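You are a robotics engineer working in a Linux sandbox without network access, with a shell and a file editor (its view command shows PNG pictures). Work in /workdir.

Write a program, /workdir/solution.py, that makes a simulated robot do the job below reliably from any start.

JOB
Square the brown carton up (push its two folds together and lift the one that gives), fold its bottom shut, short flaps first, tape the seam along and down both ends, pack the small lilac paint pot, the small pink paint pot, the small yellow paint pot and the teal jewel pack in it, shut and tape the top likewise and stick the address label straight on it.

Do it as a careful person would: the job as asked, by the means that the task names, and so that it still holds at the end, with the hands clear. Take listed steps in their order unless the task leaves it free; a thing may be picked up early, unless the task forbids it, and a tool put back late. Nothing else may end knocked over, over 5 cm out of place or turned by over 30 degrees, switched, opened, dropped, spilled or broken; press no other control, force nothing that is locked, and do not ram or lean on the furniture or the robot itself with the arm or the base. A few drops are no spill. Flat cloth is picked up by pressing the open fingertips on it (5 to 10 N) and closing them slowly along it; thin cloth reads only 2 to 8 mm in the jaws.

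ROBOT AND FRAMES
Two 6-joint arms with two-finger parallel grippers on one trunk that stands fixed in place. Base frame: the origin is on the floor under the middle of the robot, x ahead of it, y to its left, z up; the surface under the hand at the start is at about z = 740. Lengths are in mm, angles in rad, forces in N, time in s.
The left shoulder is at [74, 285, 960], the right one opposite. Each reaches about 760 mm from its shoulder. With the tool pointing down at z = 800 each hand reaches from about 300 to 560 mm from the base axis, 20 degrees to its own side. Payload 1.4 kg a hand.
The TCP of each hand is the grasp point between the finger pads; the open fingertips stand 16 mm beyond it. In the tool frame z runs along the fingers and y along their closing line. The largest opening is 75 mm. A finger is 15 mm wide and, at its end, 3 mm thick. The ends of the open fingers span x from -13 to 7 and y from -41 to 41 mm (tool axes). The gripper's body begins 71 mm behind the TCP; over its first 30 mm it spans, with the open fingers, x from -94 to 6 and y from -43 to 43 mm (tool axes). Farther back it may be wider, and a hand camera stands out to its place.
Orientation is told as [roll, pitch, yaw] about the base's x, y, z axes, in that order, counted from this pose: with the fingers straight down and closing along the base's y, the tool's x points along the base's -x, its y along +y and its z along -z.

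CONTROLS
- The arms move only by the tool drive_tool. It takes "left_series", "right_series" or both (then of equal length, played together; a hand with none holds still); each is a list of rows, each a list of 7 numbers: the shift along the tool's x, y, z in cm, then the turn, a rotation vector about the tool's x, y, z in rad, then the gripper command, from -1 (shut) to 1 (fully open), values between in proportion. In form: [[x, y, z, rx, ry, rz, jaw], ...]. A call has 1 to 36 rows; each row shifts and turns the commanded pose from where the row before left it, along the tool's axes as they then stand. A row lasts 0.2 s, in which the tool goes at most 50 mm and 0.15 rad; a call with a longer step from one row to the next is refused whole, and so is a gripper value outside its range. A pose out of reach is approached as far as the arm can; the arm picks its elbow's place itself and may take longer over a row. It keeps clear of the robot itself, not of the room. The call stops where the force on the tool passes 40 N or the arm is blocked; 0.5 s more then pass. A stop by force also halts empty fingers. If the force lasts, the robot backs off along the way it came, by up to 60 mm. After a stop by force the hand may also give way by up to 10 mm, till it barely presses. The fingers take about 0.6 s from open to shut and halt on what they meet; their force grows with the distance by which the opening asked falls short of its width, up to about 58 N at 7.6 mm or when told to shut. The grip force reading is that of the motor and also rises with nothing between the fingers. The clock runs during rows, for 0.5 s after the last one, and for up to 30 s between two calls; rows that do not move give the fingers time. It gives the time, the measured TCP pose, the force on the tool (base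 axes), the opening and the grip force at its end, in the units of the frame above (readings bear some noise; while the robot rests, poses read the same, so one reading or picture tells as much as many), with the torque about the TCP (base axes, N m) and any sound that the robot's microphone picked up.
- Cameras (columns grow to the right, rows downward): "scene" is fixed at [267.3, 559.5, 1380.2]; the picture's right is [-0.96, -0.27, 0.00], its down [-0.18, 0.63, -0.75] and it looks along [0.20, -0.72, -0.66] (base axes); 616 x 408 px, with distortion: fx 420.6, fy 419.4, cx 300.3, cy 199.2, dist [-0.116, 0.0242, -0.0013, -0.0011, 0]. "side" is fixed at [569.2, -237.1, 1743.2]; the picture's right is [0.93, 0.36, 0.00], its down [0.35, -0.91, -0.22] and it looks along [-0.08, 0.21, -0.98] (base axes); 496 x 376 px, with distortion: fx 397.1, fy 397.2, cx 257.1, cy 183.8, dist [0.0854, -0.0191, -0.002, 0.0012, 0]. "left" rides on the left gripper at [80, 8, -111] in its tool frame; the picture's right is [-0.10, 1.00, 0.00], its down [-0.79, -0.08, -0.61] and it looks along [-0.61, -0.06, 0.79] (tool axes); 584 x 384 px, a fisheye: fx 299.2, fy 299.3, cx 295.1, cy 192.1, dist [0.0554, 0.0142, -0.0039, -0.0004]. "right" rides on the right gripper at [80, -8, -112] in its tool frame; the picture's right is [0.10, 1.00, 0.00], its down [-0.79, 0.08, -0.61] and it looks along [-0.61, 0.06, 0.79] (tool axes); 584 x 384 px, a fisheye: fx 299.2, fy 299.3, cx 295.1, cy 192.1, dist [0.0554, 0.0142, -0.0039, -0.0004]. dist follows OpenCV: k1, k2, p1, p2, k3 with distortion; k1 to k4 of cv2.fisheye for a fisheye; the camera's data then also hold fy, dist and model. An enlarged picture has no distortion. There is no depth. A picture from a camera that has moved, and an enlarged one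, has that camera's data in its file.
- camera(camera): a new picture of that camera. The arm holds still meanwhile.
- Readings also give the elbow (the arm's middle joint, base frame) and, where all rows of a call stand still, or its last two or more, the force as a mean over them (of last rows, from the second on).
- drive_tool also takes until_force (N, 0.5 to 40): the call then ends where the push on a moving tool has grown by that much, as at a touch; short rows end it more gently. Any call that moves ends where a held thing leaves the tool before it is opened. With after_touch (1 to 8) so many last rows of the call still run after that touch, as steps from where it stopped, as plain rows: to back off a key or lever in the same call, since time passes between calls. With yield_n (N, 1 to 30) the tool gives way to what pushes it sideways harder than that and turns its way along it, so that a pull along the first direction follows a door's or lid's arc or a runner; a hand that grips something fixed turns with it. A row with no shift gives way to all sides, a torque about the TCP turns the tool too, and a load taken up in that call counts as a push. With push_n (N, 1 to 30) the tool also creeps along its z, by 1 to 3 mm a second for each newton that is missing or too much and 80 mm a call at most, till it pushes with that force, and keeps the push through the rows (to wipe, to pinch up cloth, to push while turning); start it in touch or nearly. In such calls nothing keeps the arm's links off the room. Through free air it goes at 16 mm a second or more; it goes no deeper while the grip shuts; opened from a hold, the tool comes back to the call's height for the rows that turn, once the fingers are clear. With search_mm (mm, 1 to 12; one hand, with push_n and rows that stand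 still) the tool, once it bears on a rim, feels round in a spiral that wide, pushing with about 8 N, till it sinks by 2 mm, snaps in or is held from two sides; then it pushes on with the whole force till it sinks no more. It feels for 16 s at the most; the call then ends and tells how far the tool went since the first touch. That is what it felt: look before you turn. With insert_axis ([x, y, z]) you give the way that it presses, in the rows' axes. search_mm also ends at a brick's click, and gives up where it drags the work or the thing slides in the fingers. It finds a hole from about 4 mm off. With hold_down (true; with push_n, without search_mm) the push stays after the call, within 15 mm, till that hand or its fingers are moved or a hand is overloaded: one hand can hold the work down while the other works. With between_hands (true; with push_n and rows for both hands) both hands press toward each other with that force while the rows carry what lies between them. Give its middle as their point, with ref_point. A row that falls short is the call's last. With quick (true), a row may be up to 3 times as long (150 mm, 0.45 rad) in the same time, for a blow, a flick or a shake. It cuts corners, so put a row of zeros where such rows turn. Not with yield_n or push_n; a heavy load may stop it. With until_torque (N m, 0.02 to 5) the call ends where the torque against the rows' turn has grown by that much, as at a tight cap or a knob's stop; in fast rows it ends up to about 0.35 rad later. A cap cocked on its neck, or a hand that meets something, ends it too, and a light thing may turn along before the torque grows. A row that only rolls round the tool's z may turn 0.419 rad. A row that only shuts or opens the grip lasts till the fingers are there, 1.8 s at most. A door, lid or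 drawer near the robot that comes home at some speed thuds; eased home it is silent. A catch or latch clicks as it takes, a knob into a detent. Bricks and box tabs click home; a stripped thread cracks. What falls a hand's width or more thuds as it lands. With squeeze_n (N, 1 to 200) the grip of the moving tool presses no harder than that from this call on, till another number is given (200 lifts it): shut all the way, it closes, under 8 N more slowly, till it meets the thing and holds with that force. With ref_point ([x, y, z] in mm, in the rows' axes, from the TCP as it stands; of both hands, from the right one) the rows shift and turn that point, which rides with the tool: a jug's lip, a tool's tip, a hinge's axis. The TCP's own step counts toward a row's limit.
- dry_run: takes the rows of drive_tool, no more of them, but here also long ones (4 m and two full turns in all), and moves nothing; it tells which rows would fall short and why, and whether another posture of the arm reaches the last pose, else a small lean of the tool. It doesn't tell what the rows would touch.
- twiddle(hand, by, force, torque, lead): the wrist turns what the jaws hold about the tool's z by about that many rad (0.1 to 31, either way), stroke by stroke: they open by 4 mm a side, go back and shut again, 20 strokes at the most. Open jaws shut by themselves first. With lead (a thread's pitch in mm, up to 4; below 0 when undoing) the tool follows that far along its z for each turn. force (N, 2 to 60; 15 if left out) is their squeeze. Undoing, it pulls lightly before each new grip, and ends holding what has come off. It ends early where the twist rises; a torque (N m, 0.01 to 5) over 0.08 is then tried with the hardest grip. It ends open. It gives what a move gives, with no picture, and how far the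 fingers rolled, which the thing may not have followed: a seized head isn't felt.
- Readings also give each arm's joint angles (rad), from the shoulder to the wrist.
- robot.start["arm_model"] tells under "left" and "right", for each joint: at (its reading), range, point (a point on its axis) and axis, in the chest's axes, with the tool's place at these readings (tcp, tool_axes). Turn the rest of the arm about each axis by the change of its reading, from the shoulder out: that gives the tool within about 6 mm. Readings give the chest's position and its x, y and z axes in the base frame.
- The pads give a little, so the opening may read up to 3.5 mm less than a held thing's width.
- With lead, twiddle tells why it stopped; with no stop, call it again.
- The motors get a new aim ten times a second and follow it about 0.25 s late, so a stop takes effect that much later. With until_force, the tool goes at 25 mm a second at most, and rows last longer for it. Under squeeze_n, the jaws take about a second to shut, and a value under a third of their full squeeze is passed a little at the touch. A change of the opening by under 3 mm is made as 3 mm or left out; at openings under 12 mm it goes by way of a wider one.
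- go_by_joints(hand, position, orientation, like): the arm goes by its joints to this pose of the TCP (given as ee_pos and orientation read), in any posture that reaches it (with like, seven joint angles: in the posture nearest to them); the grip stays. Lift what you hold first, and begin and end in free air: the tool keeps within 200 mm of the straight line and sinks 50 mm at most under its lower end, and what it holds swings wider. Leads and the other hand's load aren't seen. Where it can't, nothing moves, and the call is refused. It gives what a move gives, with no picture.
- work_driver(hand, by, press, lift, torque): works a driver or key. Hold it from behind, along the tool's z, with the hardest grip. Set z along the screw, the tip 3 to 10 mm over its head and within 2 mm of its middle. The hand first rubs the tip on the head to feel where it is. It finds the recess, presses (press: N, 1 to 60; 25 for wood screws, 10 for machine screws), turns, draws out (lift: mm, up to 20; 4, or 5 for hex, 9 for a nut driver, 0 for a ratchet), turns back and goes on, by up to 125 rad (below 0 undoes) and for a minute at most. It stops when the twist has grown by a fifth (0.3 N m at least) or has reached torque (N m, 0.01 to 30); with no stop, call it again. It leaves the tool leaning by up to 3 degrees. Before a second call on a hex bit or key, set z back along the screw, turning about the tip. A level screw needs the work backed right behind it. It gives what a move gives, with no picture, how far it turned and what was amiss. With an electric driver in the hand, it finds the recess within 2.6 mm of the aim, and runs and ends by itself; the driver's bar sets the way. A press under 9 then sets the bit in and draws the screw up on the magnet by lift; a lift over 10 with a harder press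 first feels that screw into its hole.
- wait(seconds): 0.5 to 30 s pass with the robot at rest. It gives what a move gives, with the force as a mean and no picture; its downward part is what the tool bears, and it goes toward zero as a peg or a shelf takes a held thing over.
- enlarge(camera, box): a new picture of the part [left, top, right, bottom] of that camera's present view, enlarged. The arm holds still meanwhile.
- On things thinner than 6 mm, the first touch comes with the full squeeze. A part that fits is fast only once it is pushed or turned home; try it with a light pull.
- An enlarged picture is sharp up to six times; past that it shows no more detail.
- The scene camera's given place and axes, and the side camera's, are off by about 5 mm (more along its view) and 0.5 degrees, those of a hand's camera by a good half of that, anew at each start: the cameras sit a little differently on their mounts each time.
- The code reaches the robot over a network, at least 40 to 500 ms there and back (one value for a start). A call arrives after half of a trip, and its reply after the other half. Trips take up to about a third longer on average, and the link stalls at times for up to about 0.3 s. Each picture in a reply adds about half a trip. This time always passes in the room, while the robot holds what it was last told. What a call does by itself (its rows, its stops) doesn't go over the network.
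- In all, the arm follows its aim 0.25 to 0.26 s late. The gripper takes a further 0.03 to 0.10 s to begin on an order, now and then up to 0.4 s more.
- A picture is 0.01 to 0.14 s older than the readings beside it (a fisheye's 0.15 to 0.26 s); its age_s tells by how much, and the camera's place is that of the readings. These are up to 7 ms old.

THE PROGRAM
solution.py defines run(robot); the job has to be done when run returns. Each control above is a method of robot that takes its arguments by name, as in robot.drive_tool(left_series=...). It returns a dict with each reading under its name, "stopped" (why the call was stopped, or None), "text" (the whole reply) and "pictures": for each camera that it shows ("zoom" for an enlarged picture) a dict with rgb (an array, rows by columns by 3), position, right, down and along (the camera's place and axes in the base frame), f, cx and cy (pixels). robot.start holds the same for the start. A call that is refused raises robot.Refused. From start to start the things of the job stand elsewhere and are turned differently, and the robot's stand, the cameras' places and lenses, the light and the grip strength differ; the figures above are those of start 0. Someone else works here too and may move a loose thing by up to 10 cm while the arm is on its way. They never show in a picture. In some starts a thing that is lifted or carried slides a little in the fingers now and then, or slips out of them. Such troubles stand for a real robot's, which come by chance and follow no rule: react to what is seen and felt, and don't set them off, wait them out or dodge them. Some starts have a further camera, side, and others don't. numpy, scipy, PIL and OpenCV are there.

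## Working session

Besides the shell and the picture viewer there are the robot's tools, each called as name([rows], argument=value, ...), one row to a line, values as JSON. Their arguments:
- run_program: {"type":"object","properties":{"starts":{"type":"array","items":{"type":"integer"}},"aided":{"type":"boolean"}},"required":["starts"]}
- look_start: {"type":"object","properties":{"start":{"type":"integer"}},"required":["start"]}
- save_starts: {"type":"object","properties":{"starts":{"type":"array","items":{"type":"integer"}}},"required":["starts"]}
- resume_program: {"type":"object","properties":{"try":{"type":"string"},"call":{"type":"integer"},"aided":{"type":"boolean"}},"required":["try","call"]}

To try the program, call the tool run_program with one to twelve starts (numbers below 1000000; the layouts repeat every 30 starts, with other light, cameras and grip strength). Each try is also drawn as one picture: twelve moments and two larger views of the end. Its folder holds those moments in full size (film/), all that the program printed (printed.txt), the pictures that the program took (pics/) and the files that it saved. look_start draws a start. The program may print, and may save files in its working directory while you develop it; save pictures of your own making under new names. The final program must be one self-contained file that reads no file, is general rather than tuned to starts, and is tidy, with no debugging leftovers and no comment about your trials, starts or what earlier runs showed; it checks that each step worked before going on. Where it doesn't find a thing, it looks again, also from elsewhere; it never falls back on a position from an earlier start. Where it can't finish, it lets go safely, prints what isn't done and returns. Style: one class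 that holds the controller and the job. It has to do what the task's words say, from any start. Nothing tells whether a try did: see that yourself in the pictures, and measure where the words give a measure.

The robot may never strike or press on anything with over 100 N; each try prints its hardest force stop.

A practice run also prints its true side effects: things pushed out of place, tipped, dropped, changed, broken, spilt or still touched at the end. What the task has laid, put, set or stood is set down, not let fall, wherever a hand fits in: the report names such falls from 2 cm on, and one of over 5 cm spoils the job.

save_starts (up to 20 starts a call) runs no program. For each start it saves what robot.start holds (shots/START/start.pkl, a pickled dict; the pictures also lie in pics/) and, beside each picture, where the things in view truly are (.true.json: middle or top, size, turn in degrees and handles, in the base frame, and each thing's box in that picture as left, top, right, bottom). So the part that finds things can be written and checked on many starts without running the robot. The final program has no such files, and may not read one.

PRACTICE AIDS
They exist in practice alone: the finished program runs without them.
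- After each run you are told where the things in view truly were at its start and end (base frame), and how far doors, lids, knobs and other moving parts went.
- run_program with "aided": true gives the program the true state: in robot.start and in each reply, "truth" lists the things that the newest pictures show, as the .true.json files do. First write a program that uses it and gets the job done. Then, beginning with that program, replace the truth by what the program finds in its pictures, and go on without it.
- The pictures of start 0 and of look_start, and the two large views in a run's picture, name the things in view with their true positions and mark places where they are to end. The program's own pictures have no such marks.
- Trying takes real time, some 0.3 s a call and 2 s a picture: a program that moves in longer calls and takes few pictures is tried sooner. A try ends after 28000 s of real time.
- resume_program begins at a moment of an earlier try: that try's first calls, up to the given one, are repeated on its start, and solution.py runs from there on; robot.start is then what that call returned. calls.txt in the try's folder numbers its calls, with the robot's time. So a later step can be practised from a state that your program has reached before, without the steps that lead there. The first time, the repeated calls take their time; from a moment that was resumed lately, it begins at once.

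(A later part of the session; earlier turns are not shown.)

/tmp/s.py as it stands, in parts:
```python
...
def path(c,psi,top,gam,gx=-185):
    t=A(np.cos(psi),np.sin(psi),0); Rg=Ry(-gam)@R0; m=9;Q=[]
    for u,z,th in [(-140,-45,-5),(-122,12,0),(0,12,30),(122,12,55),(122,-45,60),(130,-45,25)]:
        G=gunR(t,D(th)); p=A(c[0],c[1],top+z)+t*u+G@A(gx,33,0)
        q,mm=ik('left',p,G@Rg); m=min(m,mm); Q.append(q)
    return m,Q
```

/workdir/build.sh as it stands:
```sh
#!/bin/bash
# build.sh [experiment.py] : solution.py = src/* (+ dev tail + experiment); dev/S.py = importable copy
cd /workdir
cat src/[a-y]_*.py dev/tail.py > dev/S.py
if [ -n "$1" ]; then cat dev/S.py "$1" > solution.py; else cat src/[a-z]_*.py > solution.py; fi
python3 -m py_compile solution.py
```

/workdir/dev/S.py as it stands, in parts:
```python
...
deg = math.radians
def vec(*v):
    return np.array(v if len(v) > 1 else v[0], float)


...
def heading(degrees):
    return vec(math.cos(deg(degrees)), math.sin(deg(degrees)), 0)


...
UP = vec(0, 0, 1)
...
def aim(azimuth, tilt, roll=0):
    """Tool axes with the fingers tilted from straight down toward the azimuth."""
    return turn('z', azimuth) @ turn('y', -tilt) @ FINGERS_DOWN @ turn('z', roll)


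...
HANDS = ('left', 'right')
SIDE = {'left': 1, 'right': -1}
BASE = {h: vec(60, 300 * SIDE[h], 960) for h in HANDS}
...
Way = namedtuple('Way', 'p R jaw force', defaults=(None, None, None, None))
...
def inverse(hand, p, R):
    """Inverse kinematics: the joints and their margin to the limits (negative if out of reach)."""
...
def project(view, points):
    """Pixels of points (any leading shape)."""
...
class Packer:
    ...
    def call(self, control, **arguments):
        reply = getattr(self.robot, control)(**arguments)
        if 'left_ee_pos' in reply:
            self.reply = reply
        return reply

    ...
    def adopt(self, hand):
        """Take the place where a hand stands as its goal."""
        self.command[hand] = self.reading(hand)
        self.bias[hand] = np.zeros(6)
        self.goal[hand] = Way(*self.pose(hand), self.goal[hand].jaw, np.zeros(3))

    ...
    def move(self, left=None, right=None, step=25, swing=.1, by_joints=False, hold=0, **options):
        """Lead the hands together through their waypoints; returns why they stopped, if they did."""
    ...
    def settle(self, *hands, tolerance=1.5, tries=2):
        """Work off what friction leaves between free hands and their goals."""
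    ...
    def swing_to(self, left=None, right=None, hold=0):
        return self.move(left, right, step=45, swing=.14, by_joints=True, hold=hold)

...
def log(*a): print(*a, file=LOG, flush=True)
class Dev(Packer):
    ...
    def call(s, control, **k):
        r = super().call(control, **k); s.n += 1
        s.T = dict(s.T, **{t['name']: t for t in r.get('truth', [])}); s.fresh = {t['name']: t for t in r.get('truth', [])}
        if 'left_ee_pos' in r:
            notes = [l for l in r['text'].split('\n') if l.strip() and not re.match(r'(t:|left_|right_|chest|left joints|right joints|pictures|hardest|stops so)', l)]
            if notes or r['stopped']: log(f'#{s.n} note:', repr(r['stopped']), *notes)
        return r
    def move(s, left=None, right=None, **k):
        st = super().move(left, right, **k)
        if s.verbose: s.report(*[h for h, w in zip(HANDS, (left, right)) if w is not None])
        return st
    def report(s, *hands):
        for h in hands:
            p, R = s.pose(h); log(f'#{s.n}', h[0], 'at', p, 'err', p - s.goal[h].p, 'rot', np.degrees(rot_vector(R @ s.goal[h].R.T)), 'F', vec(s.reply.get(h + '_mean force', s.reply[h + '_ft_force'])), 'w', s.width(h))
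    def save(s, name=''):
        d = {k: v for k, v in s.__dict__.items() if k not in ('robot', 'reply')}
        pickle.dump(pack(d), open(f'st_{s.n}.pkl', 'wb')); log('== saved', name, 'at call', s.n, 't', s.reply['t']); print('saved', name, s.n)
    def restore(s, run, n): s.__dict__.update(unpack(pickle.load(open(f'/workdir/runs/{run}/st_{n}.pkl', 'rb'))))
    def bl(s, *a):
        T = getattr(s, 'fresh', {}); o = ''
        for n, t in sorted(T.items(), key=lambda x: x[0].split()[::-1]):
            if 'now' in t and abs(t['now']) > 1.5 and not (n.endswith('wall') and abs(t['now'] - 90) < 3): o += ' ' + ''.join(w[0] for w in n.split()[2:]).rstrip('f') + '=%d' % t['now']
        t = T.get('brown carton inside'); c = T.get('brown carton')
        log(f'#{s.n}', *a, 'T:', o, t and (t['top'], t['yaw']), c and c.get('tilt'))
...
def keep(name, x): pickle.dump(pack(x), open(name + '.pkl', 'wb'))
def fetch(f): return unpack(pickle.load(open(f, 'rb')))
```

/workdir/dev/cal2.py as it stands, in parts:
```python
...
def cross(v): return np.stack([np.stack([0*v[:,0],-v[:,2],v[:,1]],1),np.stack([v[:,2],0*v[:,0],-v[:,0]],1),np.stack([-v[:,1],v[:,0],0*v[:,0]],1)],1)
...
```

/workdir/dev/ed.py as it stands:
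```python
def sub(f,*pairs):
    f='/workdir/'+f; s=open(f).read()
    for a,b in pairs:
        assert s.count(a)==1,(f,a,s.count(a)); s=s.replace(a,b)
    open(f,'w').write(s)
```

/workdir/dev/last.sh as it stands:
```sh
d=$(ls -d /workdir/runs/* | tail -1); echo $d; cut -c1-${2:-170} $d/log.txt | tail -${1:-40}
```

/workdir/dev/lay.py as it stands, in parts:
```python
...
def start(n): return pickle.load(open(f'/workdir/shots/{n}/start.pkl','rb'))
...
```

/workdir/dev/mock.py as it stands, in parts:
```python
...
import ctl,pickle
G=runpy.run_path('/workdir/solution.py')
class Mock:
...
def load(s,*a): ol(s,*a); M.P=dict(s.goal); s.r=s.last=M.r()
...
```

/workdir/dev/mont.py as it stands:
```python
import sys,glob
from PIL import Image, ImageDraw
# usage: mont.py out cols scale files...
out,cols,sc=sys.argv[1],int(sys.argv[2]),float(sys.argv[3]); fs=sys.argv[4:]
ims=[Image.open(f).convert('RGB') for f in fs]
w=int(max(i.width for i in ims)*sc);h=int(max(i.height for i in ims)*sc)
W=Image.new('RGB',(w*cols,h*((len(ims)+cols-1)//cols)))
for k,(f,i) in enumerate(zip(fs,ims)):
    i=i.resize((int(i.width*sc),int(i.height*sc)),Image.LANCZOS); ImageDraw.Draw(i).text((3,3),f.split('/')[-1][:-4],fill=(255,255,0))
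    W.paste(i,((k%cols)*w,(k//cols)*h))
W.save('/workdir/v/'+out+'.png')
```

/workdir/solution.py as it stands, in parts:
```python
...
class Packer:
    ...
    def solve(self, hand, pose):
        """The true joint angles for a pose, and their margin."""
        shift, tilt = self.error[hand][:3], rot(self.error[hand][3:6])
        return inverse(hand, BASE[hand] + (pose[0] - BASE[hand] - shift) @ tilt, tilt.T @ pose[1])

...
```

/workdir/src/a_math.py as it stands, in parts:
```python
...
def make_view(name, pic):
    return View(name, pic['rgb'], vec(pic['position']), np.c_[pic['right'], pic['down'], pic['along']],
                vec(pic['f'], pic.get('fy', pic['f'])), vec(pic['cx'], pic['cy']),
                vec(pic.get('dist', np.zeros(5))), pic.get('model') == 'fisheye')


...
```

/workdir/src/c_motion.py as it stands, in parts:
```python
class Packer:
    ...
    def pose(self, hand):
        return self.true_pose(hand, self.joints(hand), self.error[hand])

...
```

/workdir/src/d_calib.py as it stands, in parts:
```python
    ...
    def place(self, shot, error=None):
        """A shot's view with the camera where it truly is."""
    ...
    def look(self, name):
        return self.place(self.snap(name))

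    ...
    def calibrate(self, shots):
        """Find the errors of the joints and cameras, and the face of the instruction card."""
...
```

```bash
cd /workdir; cat >> src/d_calib.py <<'E'
    def shift_world(self, shift, tilt, centre):
        """Move all cameras and both arms together by a small shift and a small turn about the centre."""
        for name, error in self.error.items():
            own = BASE[name] if name in HANDS else vec(self.robot.start['pictures'][name]['position'])
            error[:6] += np.r_[shift + np.cross(tilt, own - centre), tilt]

E
cat > dev/t2.py <<'E'
from S import *
import lay,types
shots,mount,T,fixed=fetch('/workdir/runs/040_start24/shots.pkl')
s=Dev.__new__(Dev); s.robot=types.SimpleNamespace(start=lay.start(24)); s.mount=mount; s.fixed=fixed; s.clear={}; s.error={n:np.zeros(18 if n in HANDS else 6) for n in (*HANDS,*fixed)}; s.goal={h:Way() for h in HANDS}; s.pose=lambda h:(0,0)
s.calibrate(shots); C,Rc,_,_=pickle.load(open('/workdir/v/ba24y.pkl','rb'))
for _ in range(2):
    V=[s.place(x) for x in shots[2:]]; a=vec([v.at for v in V]+[v.at+v.R[:,2]*150 for v in V]); b=np.vstack([C[60:],C[60:]+Rc[60:,:,2]*150]); R=Rotation.align_vectors(b-b.mean(0),a-a.mean(0))[0]
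    print(b.mean(0)-a.mean(0),np.degrees(R.as_rotvec())); s.shift_world(b.mean(0)-a.mean(0),R.as_rotvec(),a.mean(0))
keep('/workdir/v/err24',(s.error,s.clear))
E
cat >> dev/tail.py <<'E'
def from24(robot):
    s = Dev(robot) if 'left' in robot.start['pictures'] and 'right' in robot.start['pictures'] else None
    return s
def resume(robot, run=None, n=0):
    s = Dev.__new__(Dev); s.robot = robot; s.reply = robot.start
    if run: s.restore(run, n); return s
    shots, s.mount, s.T, s.fixed = fetch('/workdir/runs/040_start24/shots.pkl'); s.error, s.clear = fetch('/workdir/v/err24.pkl')
    s.command, s.bias, s.load, s.n = {}, {}, dict.fromkeys(HANDS), n; s.goal = {h: Way(jaw=robot.start[h + '_width']) for h in HANDS}
    for h in HANDS:
        s.call('go_by_joints', hand=h, position=s.reply[h + '_ee_pos'], orientation=s.reply[h + '_orientation'])
    for h in HANDS: s.adopt(h)
    return s
def zoom(s, name, P, w=80):
    v = s.__dict__.setdefault('fx', {}).get(name) if name in s.fixed else None
    if v is None: v = s.fx[name] = s.look(name)
    hh, ww = v.rgb.shape[:2]; u, t = project(v, P); u = np.clip(u, w, ww - w); t = np.clip(t, w * hh / ww, hh - w * hh / ww)
    return s.call('enlarge', camera=name, box=[int(u - w), int(t - w * hh / ww), int(u + w), int(t + w * hh / ww)])['pictures']['zoom']
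def boxT(s):
    t = s.T.get('brown carton inside'); return vec(t['top']), t['yaw']
def marg(h, ways): return min(inverse(h, w[0], w[1])[1] for w in ways)
E
python3 - <<'E'
s=open('/workdir/dev/tail.py').read(); i=s.index('def from24'); j=s.index('def resume'); open('/workdir/dev/tail.py','w').write(s[:i]+s[j:])
E
cat > x/long.py <<'E'
def edge(c,psi,h,a,along,az,N=7.5,lift=0,z=917,reach=13):
    e=heading(psi-90*SIDE[h]); u=e*np.sin(deg(a))+UP*np.cos(deg(a)); n=e*np.cos(deg(a))-UP*np.sin(deg(a))
    P=vec(c[0],c[1],z)-e*77+u*76-n*1.7*min(a/30,1)+heading(psi)*along
    R=aim(az,np.interp(a,[0,50,90],[92,88,82])); 
    return Way(P+lift*UP-R@vec(7,0,16-reach),R,0,np.zeros(3) if lift else n*N*min(1,(a+3)/8)-u*np.interp(a,[0,20,70],[11,9,0]))
def run(robot):
    s=resume(robot,n=117); s.look('side'); s.bl(); c,psi=vec(411,21,0),39
    AZ={'left':-55,'right':92}; AL={'left':15,'right':-15}
    W=lambda a,**k:{h:edge(c,psi,h,a,AL[h],AZ[h],**k) for h in HANDS}
    log([marg(h,[W(a)[h] for a in range(0,91,10)]) for h in HANDS])
    s.move(**{h:Way(s.goal[h].p+heading(psi+90*SIDE[h])*30+UP*50) for h in HANDS})
    s.swing_to(**W(0,lift=35)); s.move(**W(0,lift=6),hold=1); s.settle(*HANDS); s.report(*HANDS); s.save('over edges')
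    s.move(**{h:w._replace(force=-11*UP) for h,w in W(0).items()},hold=1); s.report(*HANDS); zoom(s,'scene',vec(411,21,950),110)
    for a in (8,16,26,38,50,62,76,90):
        s.move(**W(a),step=8); s.report(*HANDS); s.bl(a)
        if a in(26,62,90): zoom(s,'scene',vec(411,21,950),110); s.bl(a)
    s.save('long shut')
E
./build.sh x/long.py; cd v; python3 ../dev/t2.py; python3 - <<'E'
import runpy
G=runpy.run_path('/workdir/solution.py'); globals().update(G)
for az in (85,92,100): print(az,[round(marg('right',[edge(vec(411,21,0),39,'right',a,-15,az)]),2) for a in range(0,91,15)])
print([round(marg('left',[edge(vec(411,21,0),39,'left',a,15,-55)]),2) for a in range(0,91,15)])
E
```

```text
[ 3.4 -2.5  4.7] [ 0.  -1.  -0.3]
[ 0.1 -0.   0. ] [ 0. -0. -0.]
85 [np.float64(0.27), np.float64(0.31), np.float64(0.36), np.float64(0.41), np.float64(0.45), np.float64(0.48), np.float64(0.5)]
92 [np.float64(0.14), np.float64(0.18), np.float64(0.22), np.float64(0.26), np.float64(0.3), np.float64(0.34), np.float64(0.36)]
100 [np.float64(-0.47), np.float64(0.03), np.float64(0.07), np.float64(0.11), np.float64(0.15), np.float64(0.19), np.float64(0.22)]
[np.float64(0.27), np.float64(0.34), np.float64(0.4), np.float64(0.44), np.float64(0.46), np.float64(0.47), np.float64(0.47)]
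```

resume_program(try="035_start24", call=117, aided=true)

```text
start 24: the program crashed; ended at 293 s after 3 calls; force stops 0; side effects: none; picture: runs/041_start24/film.png
truly, at the start (base frame, mm): brown carton middle [411.0, 33.0, 742.0], turned -72.0 degrees; small lilac paint pot middle [312.0, -321.0, 759.0], turned 157.0 degrees; brown carton inside top [368.0, 19.0, 818.0], turned -72.0 degrees; small pink paint pot middle [469.0, -315.0, 759.0], turned -79.0 degrees; small yellow paint pot middle [297.0, -185.0, 759.0], turned -104.0 degrees; teal jewel pack middle [377.0, -411.0, 753.0], turned 26.0 degrees; address label middle [601.0, -312.0, 815.0], turned -96.0 degrees; brown carton left bottom flap middle [319.0, 39.0, 748.0], turned to 0.0 degrees (shut 90.0, open 0.0); brown carton front bottom flap middle [326.0, 5.0, 742.0], turned to 0.0 degrees (shut 90.0, open 0.0); brown carton left wall middle [400.0, 66.0, 748.0], turned to 2.0 degrees (shut 90.0, open 0.0); brown carton back bottom flap middle [374.0, -138.0, 751.0], turned to 0.0 degrees (shut 90.0, open 0.0); brown carton right bottom flap middle [388.0, -170.0, 744.0], turned to -0.0 degrees (shut 90.0, open 0.0); brown carton back wall middle [458.0, -110.0, 751.0], turned to 178.0 degrees (shut 90.0, open 0.0); brown carton left top flap middle [480.0, 93.0, 748.0], turned to 0.0 degrees (shut 90.0, open 0.0); brown carton front top flap middle [495.0, 61.0, 742.0], turned to 0.0 degrees (shut 90.0, open 0.0); label feeder middle [627.0, -314.0, 777.0], turned -96.0 degrees
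truly, at the end (base frame, mm): brown carton middle [364.0, 81.0, 866.0], turned -141.0 degrees; small lilac paint pot middle [312.0, -321.0, 759.0], turned 157.0 degrees; brown carton inside top [411.0, 21.0, 911.0], turned -141.0 degrees; small pink paint pot middle [469.0, -315.0, 759.0], turned -79.0 degrees; small yellow paint pot middle [297.0, -185.0, 759.0], turned -104.0 degrees; teal jewel pack middle [377.0, -411.0, 753.0], turned 26.0 degrees; address label middle [601.0, -312.0, 815.0], turned -96.0 degrees; brown carton front bottom flap middle [364.0, 81.0, 955.0], turned to 0.3 degrees (shut 90.0, open 0.0); brown carton back bottom flap middle [454.0, -43.0, 955.0], turned to 0.0 degrees (shut 90.0, open 0.0); brown carton back wall middle [454.0, -43.0, 866.0], turned to 92.6 degrees (shut 90.0, open 0.0); brown carton left bottom flap middle [466.0, 66.0, 911.0], turned to 92.8 degrees (shut 90.0, open 0.0); brown carton right bottom flap middle [352.0, -28.0, 913.0], turned to 90.5 degrees (shut 90.0, open 0.0); brown carton left wall middle [496.0, 89.0, 866.0], turned to 87.4 degrees (shut 90.0, open 0.0); brown carton right wall middle [322.0, -51.0, 866.0], turned to 87.4 degrees (shut 90.0, open 0.0); brown carton front top flap middle [363.0, 81.0, 778.0], turned to -0.2 degrees (shut 90.0, open 0.0); brown carton back top flap middle [454.0, -43.0, 778.0], turned to 0.6 degrees (shut 90.0, open 0.0)
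truly, parts that move: brown carton left bottom flap turns from 90 (shut) to 0 (open) degrees: 0 at the start, 0 to 168.2 on the way, 92.8 at the end; brown carton front bottom flap turns from 90 (shut) to 0 (open) degrees: 0 at the start, 0 to 0.3 on the way, 0.3 at the end; brown carton left wall turns from 90 (shut) to 0 (open) degrees: 2 at the start, 2 to 135 on the way, 87.4 at the end; brown carton back bottom flap turns from 90 (shut) to 0 (open) degrees: 0 at the start, 0 to 0 on the way, 0 at the end; brown carton right bottom flap turns from 90 (shut) to 0 (open) degrees: -0 at the start, -0 to 164.5 on the way, 90.5 at the end; brown carton back wall turns from 90 (shut) to 0 (open) degrees: 178 at the start, 45 to 178 on the way, 92.6 at the end; brown carton left top flap turns from 90 (shut) to 0 (open) degrees: 0 at the start, 0 to 0 on the way, -0 at the end; brown carton front top flap turns from 90 (shut) to 0 (open) degrees: 0 at the start, -0.2 to 0.3 on the way, -0.2 at the end
Traceback (most recent call last):
  File "solution.py", line 630, in run
    s.move(**{h:Way(s.goal[h].p+heading(psi+90*SIDE[h])*30+UP*50) for h in HANDS})
    ~~~~~~^^^^^^^^^^^^^^^^^^^^^^^^^^^^^^^^^^^^^^^^^^^^^^^^^^^^^^^^^^^^^^^^^^^^^^^^
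  File "solution.py", line 575, in move
    st = super().move(left, right, **k)
  File "solution.py", line 335, in move
    raise Trouble(f'a pose is out of the {h} arm\'s reach')
<run_path>.Trouble: a pose is out of the right arm's reach
```

```bash
cd /workdir; dev/last.sh 50 170; d=$(ls -d runs/* | tail -1); python3 dev/mont.py a 2 0.8 $d/pics/*zoom.png
```

```text
/workdir/runs/041_start24
#120 T:  lb=92 rb=90 ([411.0, 21.0, 911.0], -141.0) 90
[np.float64(0.2712678085788922), np.float64(0.13615986498570268)]Traceback (most recent call last):
  File "/workdir/dev/mont.py", line 5, in <module>
    ims=[Image.open(f).convert('RGB') for f in fs]
         ~~~~~~~~~~^^^
    fp = builtins.open(filename, "rb")
FileNotFoundError: [Errno 2] No such file or directory: 'runs/041_start24/pics/*zoom.png'
```

View /workdir/v/a.png

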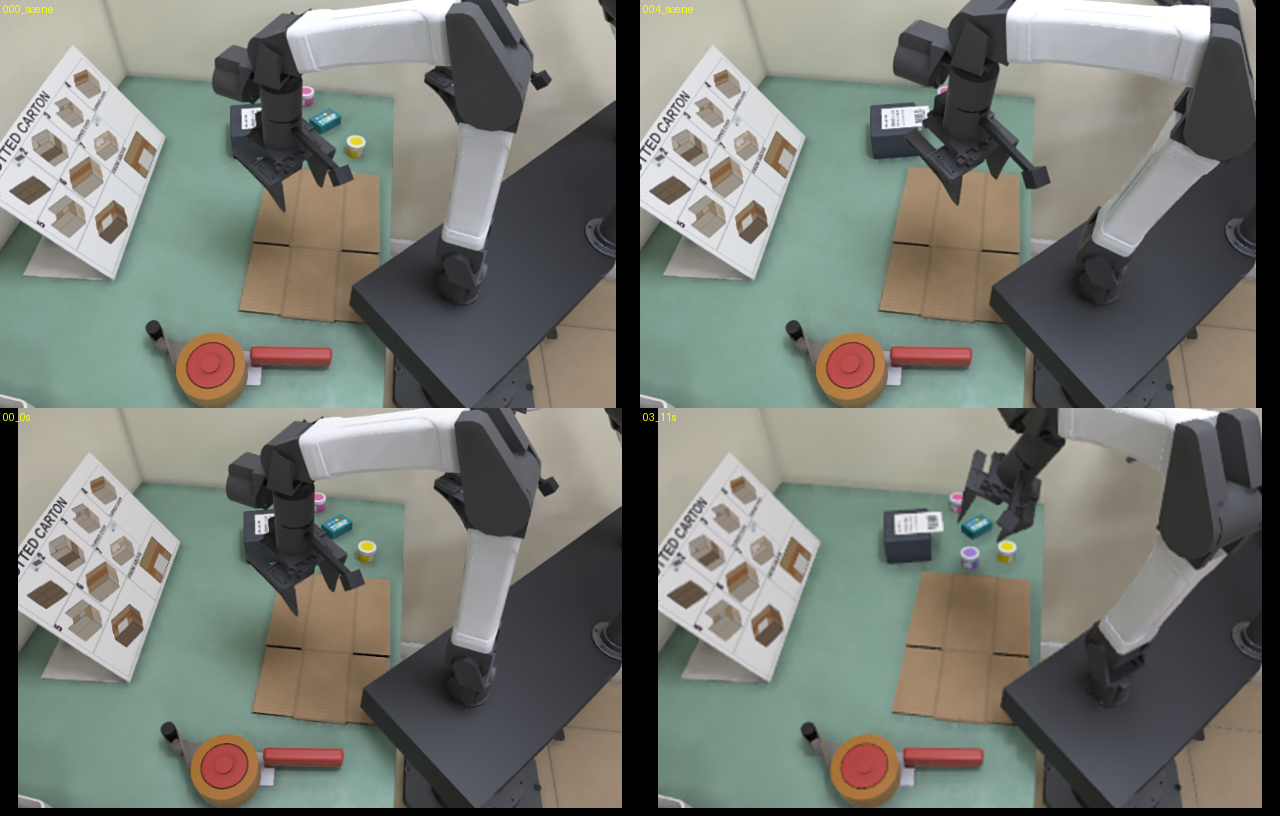

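```bash
cd /workdir; cat > dev/mock.py <<'E'
"""python3 dev/mock.py [q-left q-right from solution.MOCKPOSE] : ideal robot, reach check only"""
import sys,os,runpy,pickle,traceback,numpy as np
os.makedirs('/tmp/mock',exist_ok=True); os.chdir('/tmp/mock'); open('log.txt','w')
G=runpy.run_path('/workdir/solution.py'); G=G['run'].__globals__; Dev,H,Way=G['Dev'],G['HANDS'],G['Way']
class Robot:
    start=pickle.load(open('/workdir/shots/%s/start.pkl'%G.get('MOCKSTART',24),'rb')); t=0
    def __getattr__(m,n): return lambda **k: dict(m.start,text='',stopped=None,t=m.t,pictures=dict(m.start['pictures'],zoom=m.start['pictures']['scene']))
R=Robot(); low={}
def play(s,plans,**k):
    for h,p in plans.items():
        s.command[h],s.goal[h],s.bias[h]=p[-1]; m=min(s.solve(h,w)[1] for _,w,_ in p)
        if m<.03: print('low margin',h,round(m,2),[f.lineno for f in traceback.extract_stack() if 'solution' in f.filename][:-2],min((s.solve(h,w) for _,w,_ in p),key=lambda x:x[1])[0].round(2).tolist())
    R.t+=.2*len(p)+.8
Dev.play=play; Dev.pose=lambda s,h: s.goal[h][:2] if s.goal[h].p is not None else G.get('MOCKPOSE',G['PARK'])[h][:2]; Dev.save=lambda s,n='':None; Dev.width=lambda s,h: max(s.goal[h].jaw,G.get('MOCKWIDTH',21.8))
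try: G['run'](R)
except Exception as e: print([(f.lineno,f.line[:60]) for f in traceback.extract_tb(e.__traceback__) if 'solution' in f.filename],repr(e))
print('sim time',round(R.t))
E
python3 - <<'E'
import sys; sys.path.insert(0,'/workdir/dev')
from ed import sub
sub('x/long.py',("    s.move(**{h:Way(s.goal[h].p+heading(psi+90*SIDE[h])*30+UP*50) for h in HANDS})\n","    s.swing_to(**{h:w._replace(p=w.p+heading(psi+90*SIDE[h])*35,R=aim(AZ[h],75)) for h,w in W(0,lift=10).items()})\n"),("W(0,lift=35)","W(0,lift=25)"))
E
./build.sh x/long.py; python3 dev/mock.py; rm v/a.png
```

```text
sim time 18
```

resume_program(try="035_start24", call=117, aided=true)

```text
start 24: the program ran to its end; ended at 310 s after 22 calls; force stops 0; side effects: class carton is still touched; class carton back is still touched; class carton back bottom is still touched; picture: runs/042_start24/film.png
truly, at the start (base frame, mm): brown carton middle [411.0, 33.0, 742.0], turned -72.0 degrees; small lilac paint pot middle [312.0, -321.0, 759.0], turned 157.0 degrees; brown carton inside top [368.0, 19.0, 818.0], turned -72.0 degrees; small pink paint pot middle [469.0, -315.0, 759.0], turned -79.0 degrees; small yellow paint pot middle [297.0, -185.0, 759.0], turned -104.0 degrees; teal jewel pack middle [377.0, -411.0, 753.0], turned 26.0 degrees; address label middle [601.0, -312.0, 815.0], turned -96.0 degrees; brown carton left bottom flap middle [319.0, 39.0, 748.0], turned to 0.0 degrees (shut 90.0, open 0.0); brown carton front bottom flap middle [326.0, 5.0, 742.0], turned to 0.0 degrees (shut 90.0, open 0.0); brown carton left wall middle [400.0, 66.0, 748.0], turned to 2.0 degrees (shut 90.0, open 0.0); brown carton back bottom flap middle [374.0, -138.0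, 751.0], turned to 0.0 degrees (shut 90.0, open 0.0); brown carton right bottom flap middle [388.0, -170.0, 744.0], turned to -0.0 degrees (shut 90.0, open 0.0); brown carton back wall middle [458.0, -110.0, 751.0], turned to 178.0 degrees (shut 90.0, open 0.0); brown carton left top flap middle [480.0, 93.0, 748.0], turned to 0.0 degrees (shut 90.0, open 0.0); brown carton front top flap middle [495.0, 61.0, 742.0], turned to 0.0 degrees (shut 90.0, open 0.0); label feeder middle [627.0, -314.0, 777.0], turned -96.0 degrees
truly, at the end (base frame, mm): brown carton middle [415.0, 43.0, 866.0], turned -169.0 degrees; small lilac paint pot middle [312.0, -321.0, 759.0], turned 157.0 degrees; brown carton inside top [430.0, -32.0, 911.0], turned -169.0 degrees; small pink paint pot middle [469.0, -315.0, 759.0], turned -79.0 degrees; small yellow paint pot middle [297.0, -185.0, 759.0], turned -104.0 degrees; teal jewel pack middle [377.0, -411.0, 753.0], turned 26.0 degrees; address label middle [601.0, -312.0, 815.0], turned -96.0 degrees; brown carton front bottom flap middle [415.0, 43.0, 955.0], turned to 1.4 degrees (shut 90.0, open 0.0); brown carton right bottom flap middle [360.0, -44.0, 913.0], turned to 90.4 degrees (shut 90.0, open 0.0); brown carton front top flap middle [415.0, 42.0, 778.0], turned to 2.7 degrees (shut 90.0, open 0.0); brown carton back bottom flap middle [444.0, -68.0, 917.0], turned to 90.4 degrees (shut 90.0, open 0.0); brown carton left bottom flap middle [506.0, -19.0, 911.0], turned to 92.7 degrees (shut 90.0, open 0.0); brown carton right wall middle [323.0, -53.0, 866.0], turned to 92.4 degrees (shut 90.0, open 0.0); brown carton back wall middle [451.0, -106.0, 866.0], turned to 87.6 degrees (shut 90.0, open 0.0); brown carton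 left wall middle [543.0, -10.0, 866.0], turned to 92.4 degrees (shut 90.0, open 0.0); brown carton right top flap middle [323.0, -53.0, 782.0], turned to 0.0 degrees (shut 90.0, open 0.0)
truly, parts that move: brown carton left bottom flap turns from 90 (shut) to 0 (open) degrees: 0 at the start, 0 to 92.8 on the way, 92.7 at the end; brown carton front bottom flap turns from 90 (shut) to 0 (open) degrees: 0 at the start, 0 to 10.8 on the way, 1.4 at the end; brown carton left wall turns from 90 (shut) to 0 (open) degrees: 2 at the start, 2 to 92.4 on the way, 92.4 at the end; brown carton back bottom flap turns from 90 (shut) to 0 (open) degrees: 0 at the start, 0 to 90.4 on the way, 90.4 at the end; brown carton right bottom flap turns from 90 (shut) to 0 (open) degrees: -0 at the start, -0 to 90.5 on the way, 90.4 at the end; brown carton back wall turns from 90 (shut) to 0 (open) degrees: 178 at the start, 87.6 to 178 on the way, 87.6 at the end; brown carton left top flap turns from 90 (shut) to 0 (open) degrees: 0 at the start, 0 to 0 on the way, 0 at the end; brown carton front top flap turns from 90 (shut) to 0 (open) degrees: 0 at the start, -2.7 to 4.5 on the way, 2.7 at the end
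saved over edges 125
saved long shut 139
```

```bash
cd /workdir; dev/last.sh 50 170; d=$(ls -d runs/* | tail -1); python3 dev/mont.py a 2 0.8 $d/pics/*zoom.png
```

```text
/workdir/runs/042_start24
#120 T:  lb=92 rb=90 ([411.0, 21.0, 911.0], -141.0) 90
[np.float64(0.2712678085788922), np.float64(0.13615986498570268)]
#125 l at [ 372.5   93.3 1005.2] err [ 0.1  0.4 -0.7] rot [-0.1 -0.   0.1] F [-2.1  5.4 -3.7] w 0.0
#125 r at [ 450.5  -54.9 1005.3] err [ 2.6 -3.4 -0.6] rot [ 0.2 -0.1 -0.7] F [-1.9 -4.5 -0.4] w 0.0
== saved over edges at call 125 t 298.6
#126 l at [351.1  98.5 936.7] err [-21.3   5.6 -63.2] rot [ 4.1 13.5  0. ] F [-0.3  3.8  3.7] w 0.0
#126 r at [441.  -56.2 970.7] err [ -6.9  -4.7 -29.2] rot [-1.5  6.   0.9] F [ 3.3 -2.9  4.7] w 0.0
#129 l at [350.7  93.5 924.2] err [-28.1   8.5 -75.1] rot [ 5.6 16.4 -0.8] F [-8.5 11.1  4.4] w 0.0
#129 r at [433.2 -47.2 960.9] err [ -8.3  -3.6 -38.4] rot [-1.9  9.2 -0.3] F [ 8.7 -6.4  1. ] w 0.0
#129 8 T:  bb=35 fb=3 lb=92 rb=90 bt=3 ([402.0, 13.0, 911.0], -147.0) 90
#130 l at [355.9  85.5 917.6] err [-29.2   8.3 -79.7] rot [ 6.9 16.8 -0.4] F [-4.3  5.6  2.8] w 0.0
#130 r at [405.3 -27.  958.7] err [-30.    8.7 -38.6] rot [-2.8 11.3  4.7] F [ 3.9 -0.4  1.1] w 0.0
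#130 16 T:  bb=64 fb=2 lb=92 rb=90 bt=3 ft=-2 ([406.0, 3.0, 911.0], -148.0) 90
#131 l at [363.1  77.9 914.1] err [-29.5  10.  -78.8] rot [ 6.9 16.9 -0.7] F [-5.1  7.1  4.4] w 0.0
#131 r at [402.7 -23.8 953.8] err [-25.1   2.6 -39.2] rot [-3.  11.3  3.3] F [ 4.7 -1.6  1.1] w 0.0
#131 26 T:  bb=69 lb=92 rb=90 bt=3 ft=-2 ([411.0, -6.0, 911.0], -150.0) 90
#132 26 T:  bb=69 lb=92 rb=90 bt=3 ft=-2 ([411.0, -6.0, 911.0], -150.0) 90
#133 l at [372.7  67.4 908.8] err [-28.4  10.  -76.1] rot [ 7.2 15.4 -0.5] F [-5.3  5.9  2.3] w 0.0
#133 r at [397.3 -12.6 951.3] err [-22.    3.2 -33.7] rot [-2.8  9.3  2.6] F [4.  0.1 0.9] w 0.0
#133 38 T:  bb=71 lb=92 rb=90 ft=-2 ([415.0, -20.0, 911.0], -155.0) 90
#134 l at [385.1  60.9 906.2] err [-23.4  12.8 -68.1] rot [ 6.8 13.6  0.5] F [-5.1  7.5  3.8] w 0.0
#134 r at [399.   -9.3 945.4] err [-12.9  -2.7 -28.9] rot [-2.8  8.   0.2] F [ 4.6 -3.8  2.6] w 0.0
#134 50 T:  bb=75 lb=92 rb=90 ([420.0, -29.0, 911.0], -160.0) 90
#135 l at [400.4  57.7 904.8] err [-14.   16.9 -56.5] rot [ 6.1 10.8  2.4] F [-5.2 10.   5.3] w 0.0
#135 r at [400.6  -7.  941.2] err [ -5.5  -7.7 -20.1] rot [-2.2  6.4 -1.7] F [ 4.7 -6.7  5.2] w 0.0
#135 62 T:  bb=77 lb=92 rb=90 ([427.0, -34.0, 911.0], -167.0) 90
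#136 62 T:  bb=78 lb=92 rb=90 ([427.0, -34.0, 911.0], -167.0) 90
#137 l at [409.1  57.3 893.3] err [-10.   22.2 -51. ] rot [6.1 9.2 3.9] F [-5.1 10.4  5.9] w 0.0
#137 r at [401.7  -4.7 928.8] err [ -0.  -11.2 -15.5] rot [-2.2  4.1 -2.8] F [ 0.3 -8.9  8.9] w 0.0
#137 76 T:  bb=85 lb=92 rb=90 ([430.0, -36.0, 911.0], -169.0) 90
#138 l at [399.7  59.8 854.5] err [-21.2  27.  -71.6] rot [ 8.6 13.   3.7] F [-2.2  4.9  1.2] w 0.0
#138 r at [399.7   0.4 921.1] err [-0.4 -8.3 -4.9] rot [-1.1  2.2 -2. ] F [-4.5 -8.7 11.3] w 0.0
#138 90 T:  bb=90 lb=92 rb=90 ft=2 ([430.0, -32.0, 911.0], -169.0) 90
#139 90 T:  bb=90 lb=92 rb=90 ft=2 ([430.0, -32.0, 911.0], -169.0) 90
== saved long shut at call 139 t 309.6
```

View /workdir/v/a.png

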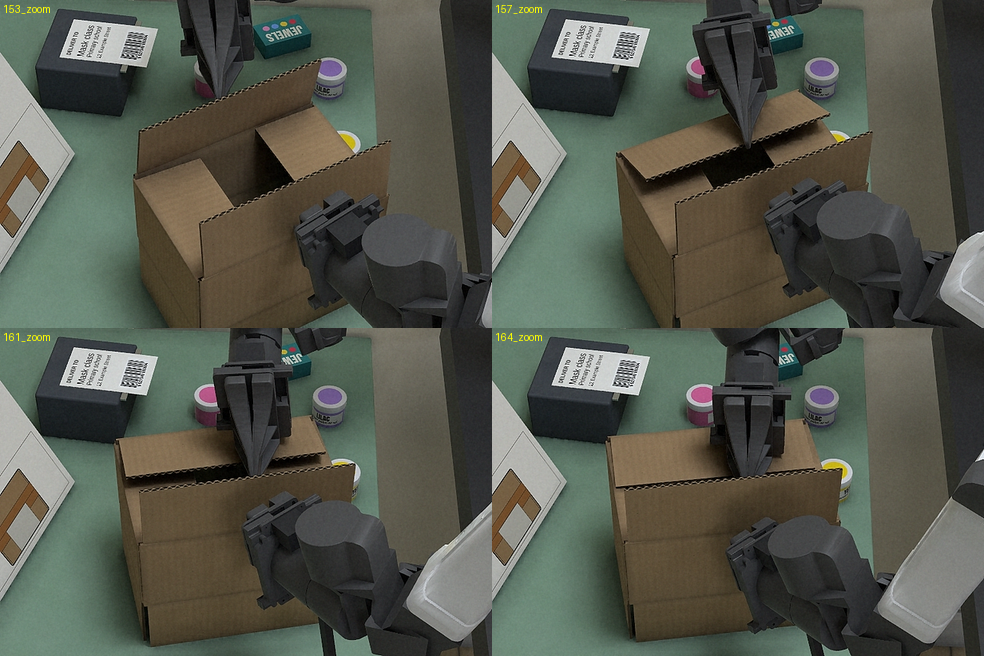

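```bash
cd /workdir; python3 - <<'E'
s=open('x/long.py').read(); i=s.index('def run')
open('x/long2.py','w').write(s[:i]+'''def run(robot):
    s=resume(robot,'042_start24',125); c,psi=vec(411,21,0),39
    AZ={'left':-55,'right':92}; AL={'left':15,'right':-15}
    W=lambda a,**k:{h:edge(c,psi,h,a,AL[h],AZ[h],**k) for h in HANDS}
    def pic():
        z=zoom(s,'scene',vec(411,21,990),60); v=s.place((make_view('scene',z),None)); im=v.rgb.copy()
        for h in HANDS:
            p,R=s.pose(h)
            for t in ((7,0,16),(7,0,0),(7,0,-30)): cv2.drawMarker(im,tuple(project(v,p+R@vec(t)).astype(int)),(255,0,0),cv2.MARKER_CROSS,9)
            cv2.drawMarker(im,tuple(project(v,W(0)[h].p+W(0)[h].R@vec(7,0,3)).astype(int)),(0,255,0),cv2.MARKER_CROSS,9)
        cv2.imwrite(f'z{s.n}.png',im[:,:,::-1])
    pic()
    for f in (0,2,4,6,9):
        s.move(**{h:w._replace(force=-f*UP) for h,w in W(0).items()},hold=1); s.report(*HANDS); s.bl(f)
        if f in(2,4,9): pic()
''')
E
./build.sh x/long2.py; python3 dev/mock.py
```

```text
sim time 6
```

resume_program(try="042_start24", call=125, aided=true)

```text
start 24: the program ran to its end; ended at 304 s after 10 calls; force stops 0; side effects: class carton back bottom is still touched; class carton front bottom is still touched; picture: runs/043_start24/film.png
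truly, at the start (base frame, mm): brown carton middle [411.0, 33.0, 742.0], turned -72.0 degrees; small lilac paint pot middle [312.0, -321.0, 759.0], turned 157.0 degrees; brown carton inside top [368.0, 19.0, 818.0], turned -72.0 degrees; small pink paint pot middle [469.0, -315.0, 759.0], turned -79.0 degrees; small yellow paint pot middle [297.0, -185.0, 759.0], turned -104.0 degrees; teal jewel pack middle [377.0, -411.0, 753.0], turned 26.0 degrees; address label middle [601.0, -312.0, 815.0], turned -96.0 degrees; brown carton left bottom flap middle [319.0, 39.0, 748.0], turned to 0.0 degrees (shut 90.0, open 0.0); brown carton front bottom flap middle [326.0, 5.0, 742.0], turned to 0.0 degrees (shut 90.0, open 0.0); brown carton left wall middle [400.0, 66.0, 748.0], turned to 2.0 degrees (shut 90.0, open 0.0); brown carton back bottom flap middle [374.0, -138.0, 751.0], turned to 0.0 degrees (shut 90.0, open 0.0); brown carton right bottom flap middle [388.0, -170.0, 744.0], turned to -0.0 degrees (shut 90.0, open 0.0); brown carton back wall middle [458.0, -110.0, 751.0], turned to 178.0 degrees (shut 90.0, open 0.0); brown carton left top flap middle [480.0, 93.0, 748.0], turned to 0.0 degrees (shut 90.0, open 0.0); brown carton front top flap middle [495.0, 61.0, 742.0], turned to 0.0 degrees (shut 90.0, open 0.0); label feeder middle [627.0, -314.0, 777.0], turned -96.0 degrees
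truly, at the end (base frame, mm): brown carton middle [365.0, 73.0, 863.0], turned -145.0 degrees; small lilac paint pot middle [312.0, -321.0, 759.0], turned 157.0 degrees; brown carton inside top [405.0, 16.0, 918.0], turned -145.0 degrees; small pink paint pot middle [469.0, -315.0, 759.0], turned -79.0 degrees; small yellow paint pot middle [297.0, -185.0, 759.0], turned -104.0 degrees; teal jewel pack middle [377.0, -411.0, 753.0], turned 26.0 degrees; address label middle [601.0, -312.0, 815.0], turned -96.0 degrees; brown carton back bottom flap middle [437.0, -41.0, 972.0], turned to 7.5 degrees (shut 90.0, open 0.0); brown carton front bottom flap middle [359.0, 81.0, 952.0], turned to 3.4 degrees (shut 90.0, open 0.0); brown carton back wall middle [447.0, -55.0, 885.0], turned to 92.6 degrees (shut 90.0, open 0.0); brown carton left bottom flap middle [462.0, 58.0, 918.0], turned to 92.7 degrees (shut 90.0, open 0.0); brown carton right bottom flap middle [343.0, -29.0, 920.0], turned to 90.4 degrees (shut 90.0, open 0.0); brown carton left wall middle [498.0, 73.0, 874.0], turned to 87.4 degrees (shut 90.0, open 0.0); brown carton front top flap middle [375.0, 58.0, 777.0], turned to 8.2 degrees (shut 90.0, open 0.0); brown carton right wall middle [315.0, -55.0, 874.0], turned to 87.4 degrees (shut 90.0, open 0.0); brown carton back top flap middle [454.0, -65.0, 797.0], turned to 0.6 degrees (shut 90.0, open 0.0)
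truly, parts that move: brown carton left bottom flap turns from 90 (shut) to 0 (open) degrees: 0 at the start, 0 to 92.8 on the way, 92.7 at the end; brown carton front bottom flap turns from 90 (shut) to 0 (open) degrees: 0 at the start, 0 to 11.1 on the way, 3.4 at the end; brown carton left wall turns from 90 (shut) to 0 (open) degrees: 2 at the start, 2 to 87.4 on the way, 87.4 at the end; brown carton back bottom flap turns from 90 (shut) to 0 (open) degrees: 0 at the start, 0 to 9.8 on the way, 7.5 at the end; brown carton right bottom flap turns from 90 (shut) to 0 (open) degrees: -0 at the start, -0 to 90.5 on the way, 90.4 at the end; brown carton back wall turns from 90 (shut) to 0 (open) degrees: 178 at the start, 92.6 to 178 on the way, 92.6 at the end; brown carton left top flap turns from 90 (shut) to 0 (open) degrees: 0 at the start, 0 to 0 on the way, 0 at the end; brown carton front top flap turns from 90 (shut) to 0 (open) degrees: 0 at the start, -0.2 to 8.3 on the way, 8.2 at the end
```

```bash
cd /workdir; dev/last.sh 50 170; d=$(ls -d runs/* | tail -1); python3 dev/mont.py a 2 1 $d/z*.png
```

```text
/workdir/runs/043_start24
#128 l at [368.3  93.3 990. ] err [-4.1  0.3 -9.9] rot [0.1 1.9 0. ] F [-1.9  3.3  2.5] w 0.0
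#128 r at [ 449.8  -54.2 1001.5] err [ 1.8 -2.7  1.6] rot [ 0.2 -0.5 -0.3] F [ 1.4 -3.1  0.9] w 0.0
#128 0 T:  bb=8 fb=10 lb=92 rb=90 ([411.0, 9.0, 921.0], -145.0) 82
#129 l at [367.7  93.3 989.6] err [ -4.7   0.3 -10.3] rot [ 0.   1.8 -0.2] F [-2.2  3.7  4.2] w 0.0
#129 r at [ 449.1  -54.3 1000.7] err [ 1.2 -2.8  0.8] rot [ 0.2 -0.7 -0.1] F [ 2.6 -3.   2.6] w 0.0
#129 2 T:  bb=8 fb=10 lb=92 rb=90 ft=1 ([411.0, 9.0, 920.0], -145.0) 82
#131 l at [366.   93.8 985.2] err [ -6.3   0.9 -14.7] rot [ 0.3  2.8 -0.1] F [-0.5  3.   3.3] w 0.0
#131 r at [448.8 -53.8 998.6] err [ 0.8 -2.3 -1.3] rot [ 0.  -0.5 -0.1] F [ 2.7 -3.3  3.9] w 0.0
#131 4 T:  bb=8 fb=8 lb=92 rb=90 ft=3 ([410.0, 10.0, 919.0], -145.0) 82
#133 l at [361.2  95.4 964.5] err [-11.2   2.5 -35.4] rot [ 1.7  7.1 -0.2] F [-0.3  2.6  2. ] w 0.0
#133 r at [448.7 -53.7 991.5] err [ 0.8 -2.2 -8.4] rot [-0.2  0.7  0. ] F [ 2.1 -3.4  4.4] w 0.0
#133 6 T:  bb=9 fb=6 lb=92 rb=90 ft=7 ([409.0, 11.0, 917.0], -145.0) 83
#134 l at [351.8  98.3 940.3] err [-20.5   5.4 -59.6] rot [ 3.5 12.5 -0.1] F [0.4 2.9 3.8] w 0.0
#134 r at [445.4 -54.2 983.1] err [ -2.5  -2.7 -16.8] rot [-0.9  3.4  0.4] F [ 1.8 -2.   4.8] w 0.0
#134 9 T:  bb=7 fb=3 lb=92 rb=90 ft=8 ([406.0, 15.0, 918.0], -145.0) 82
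```

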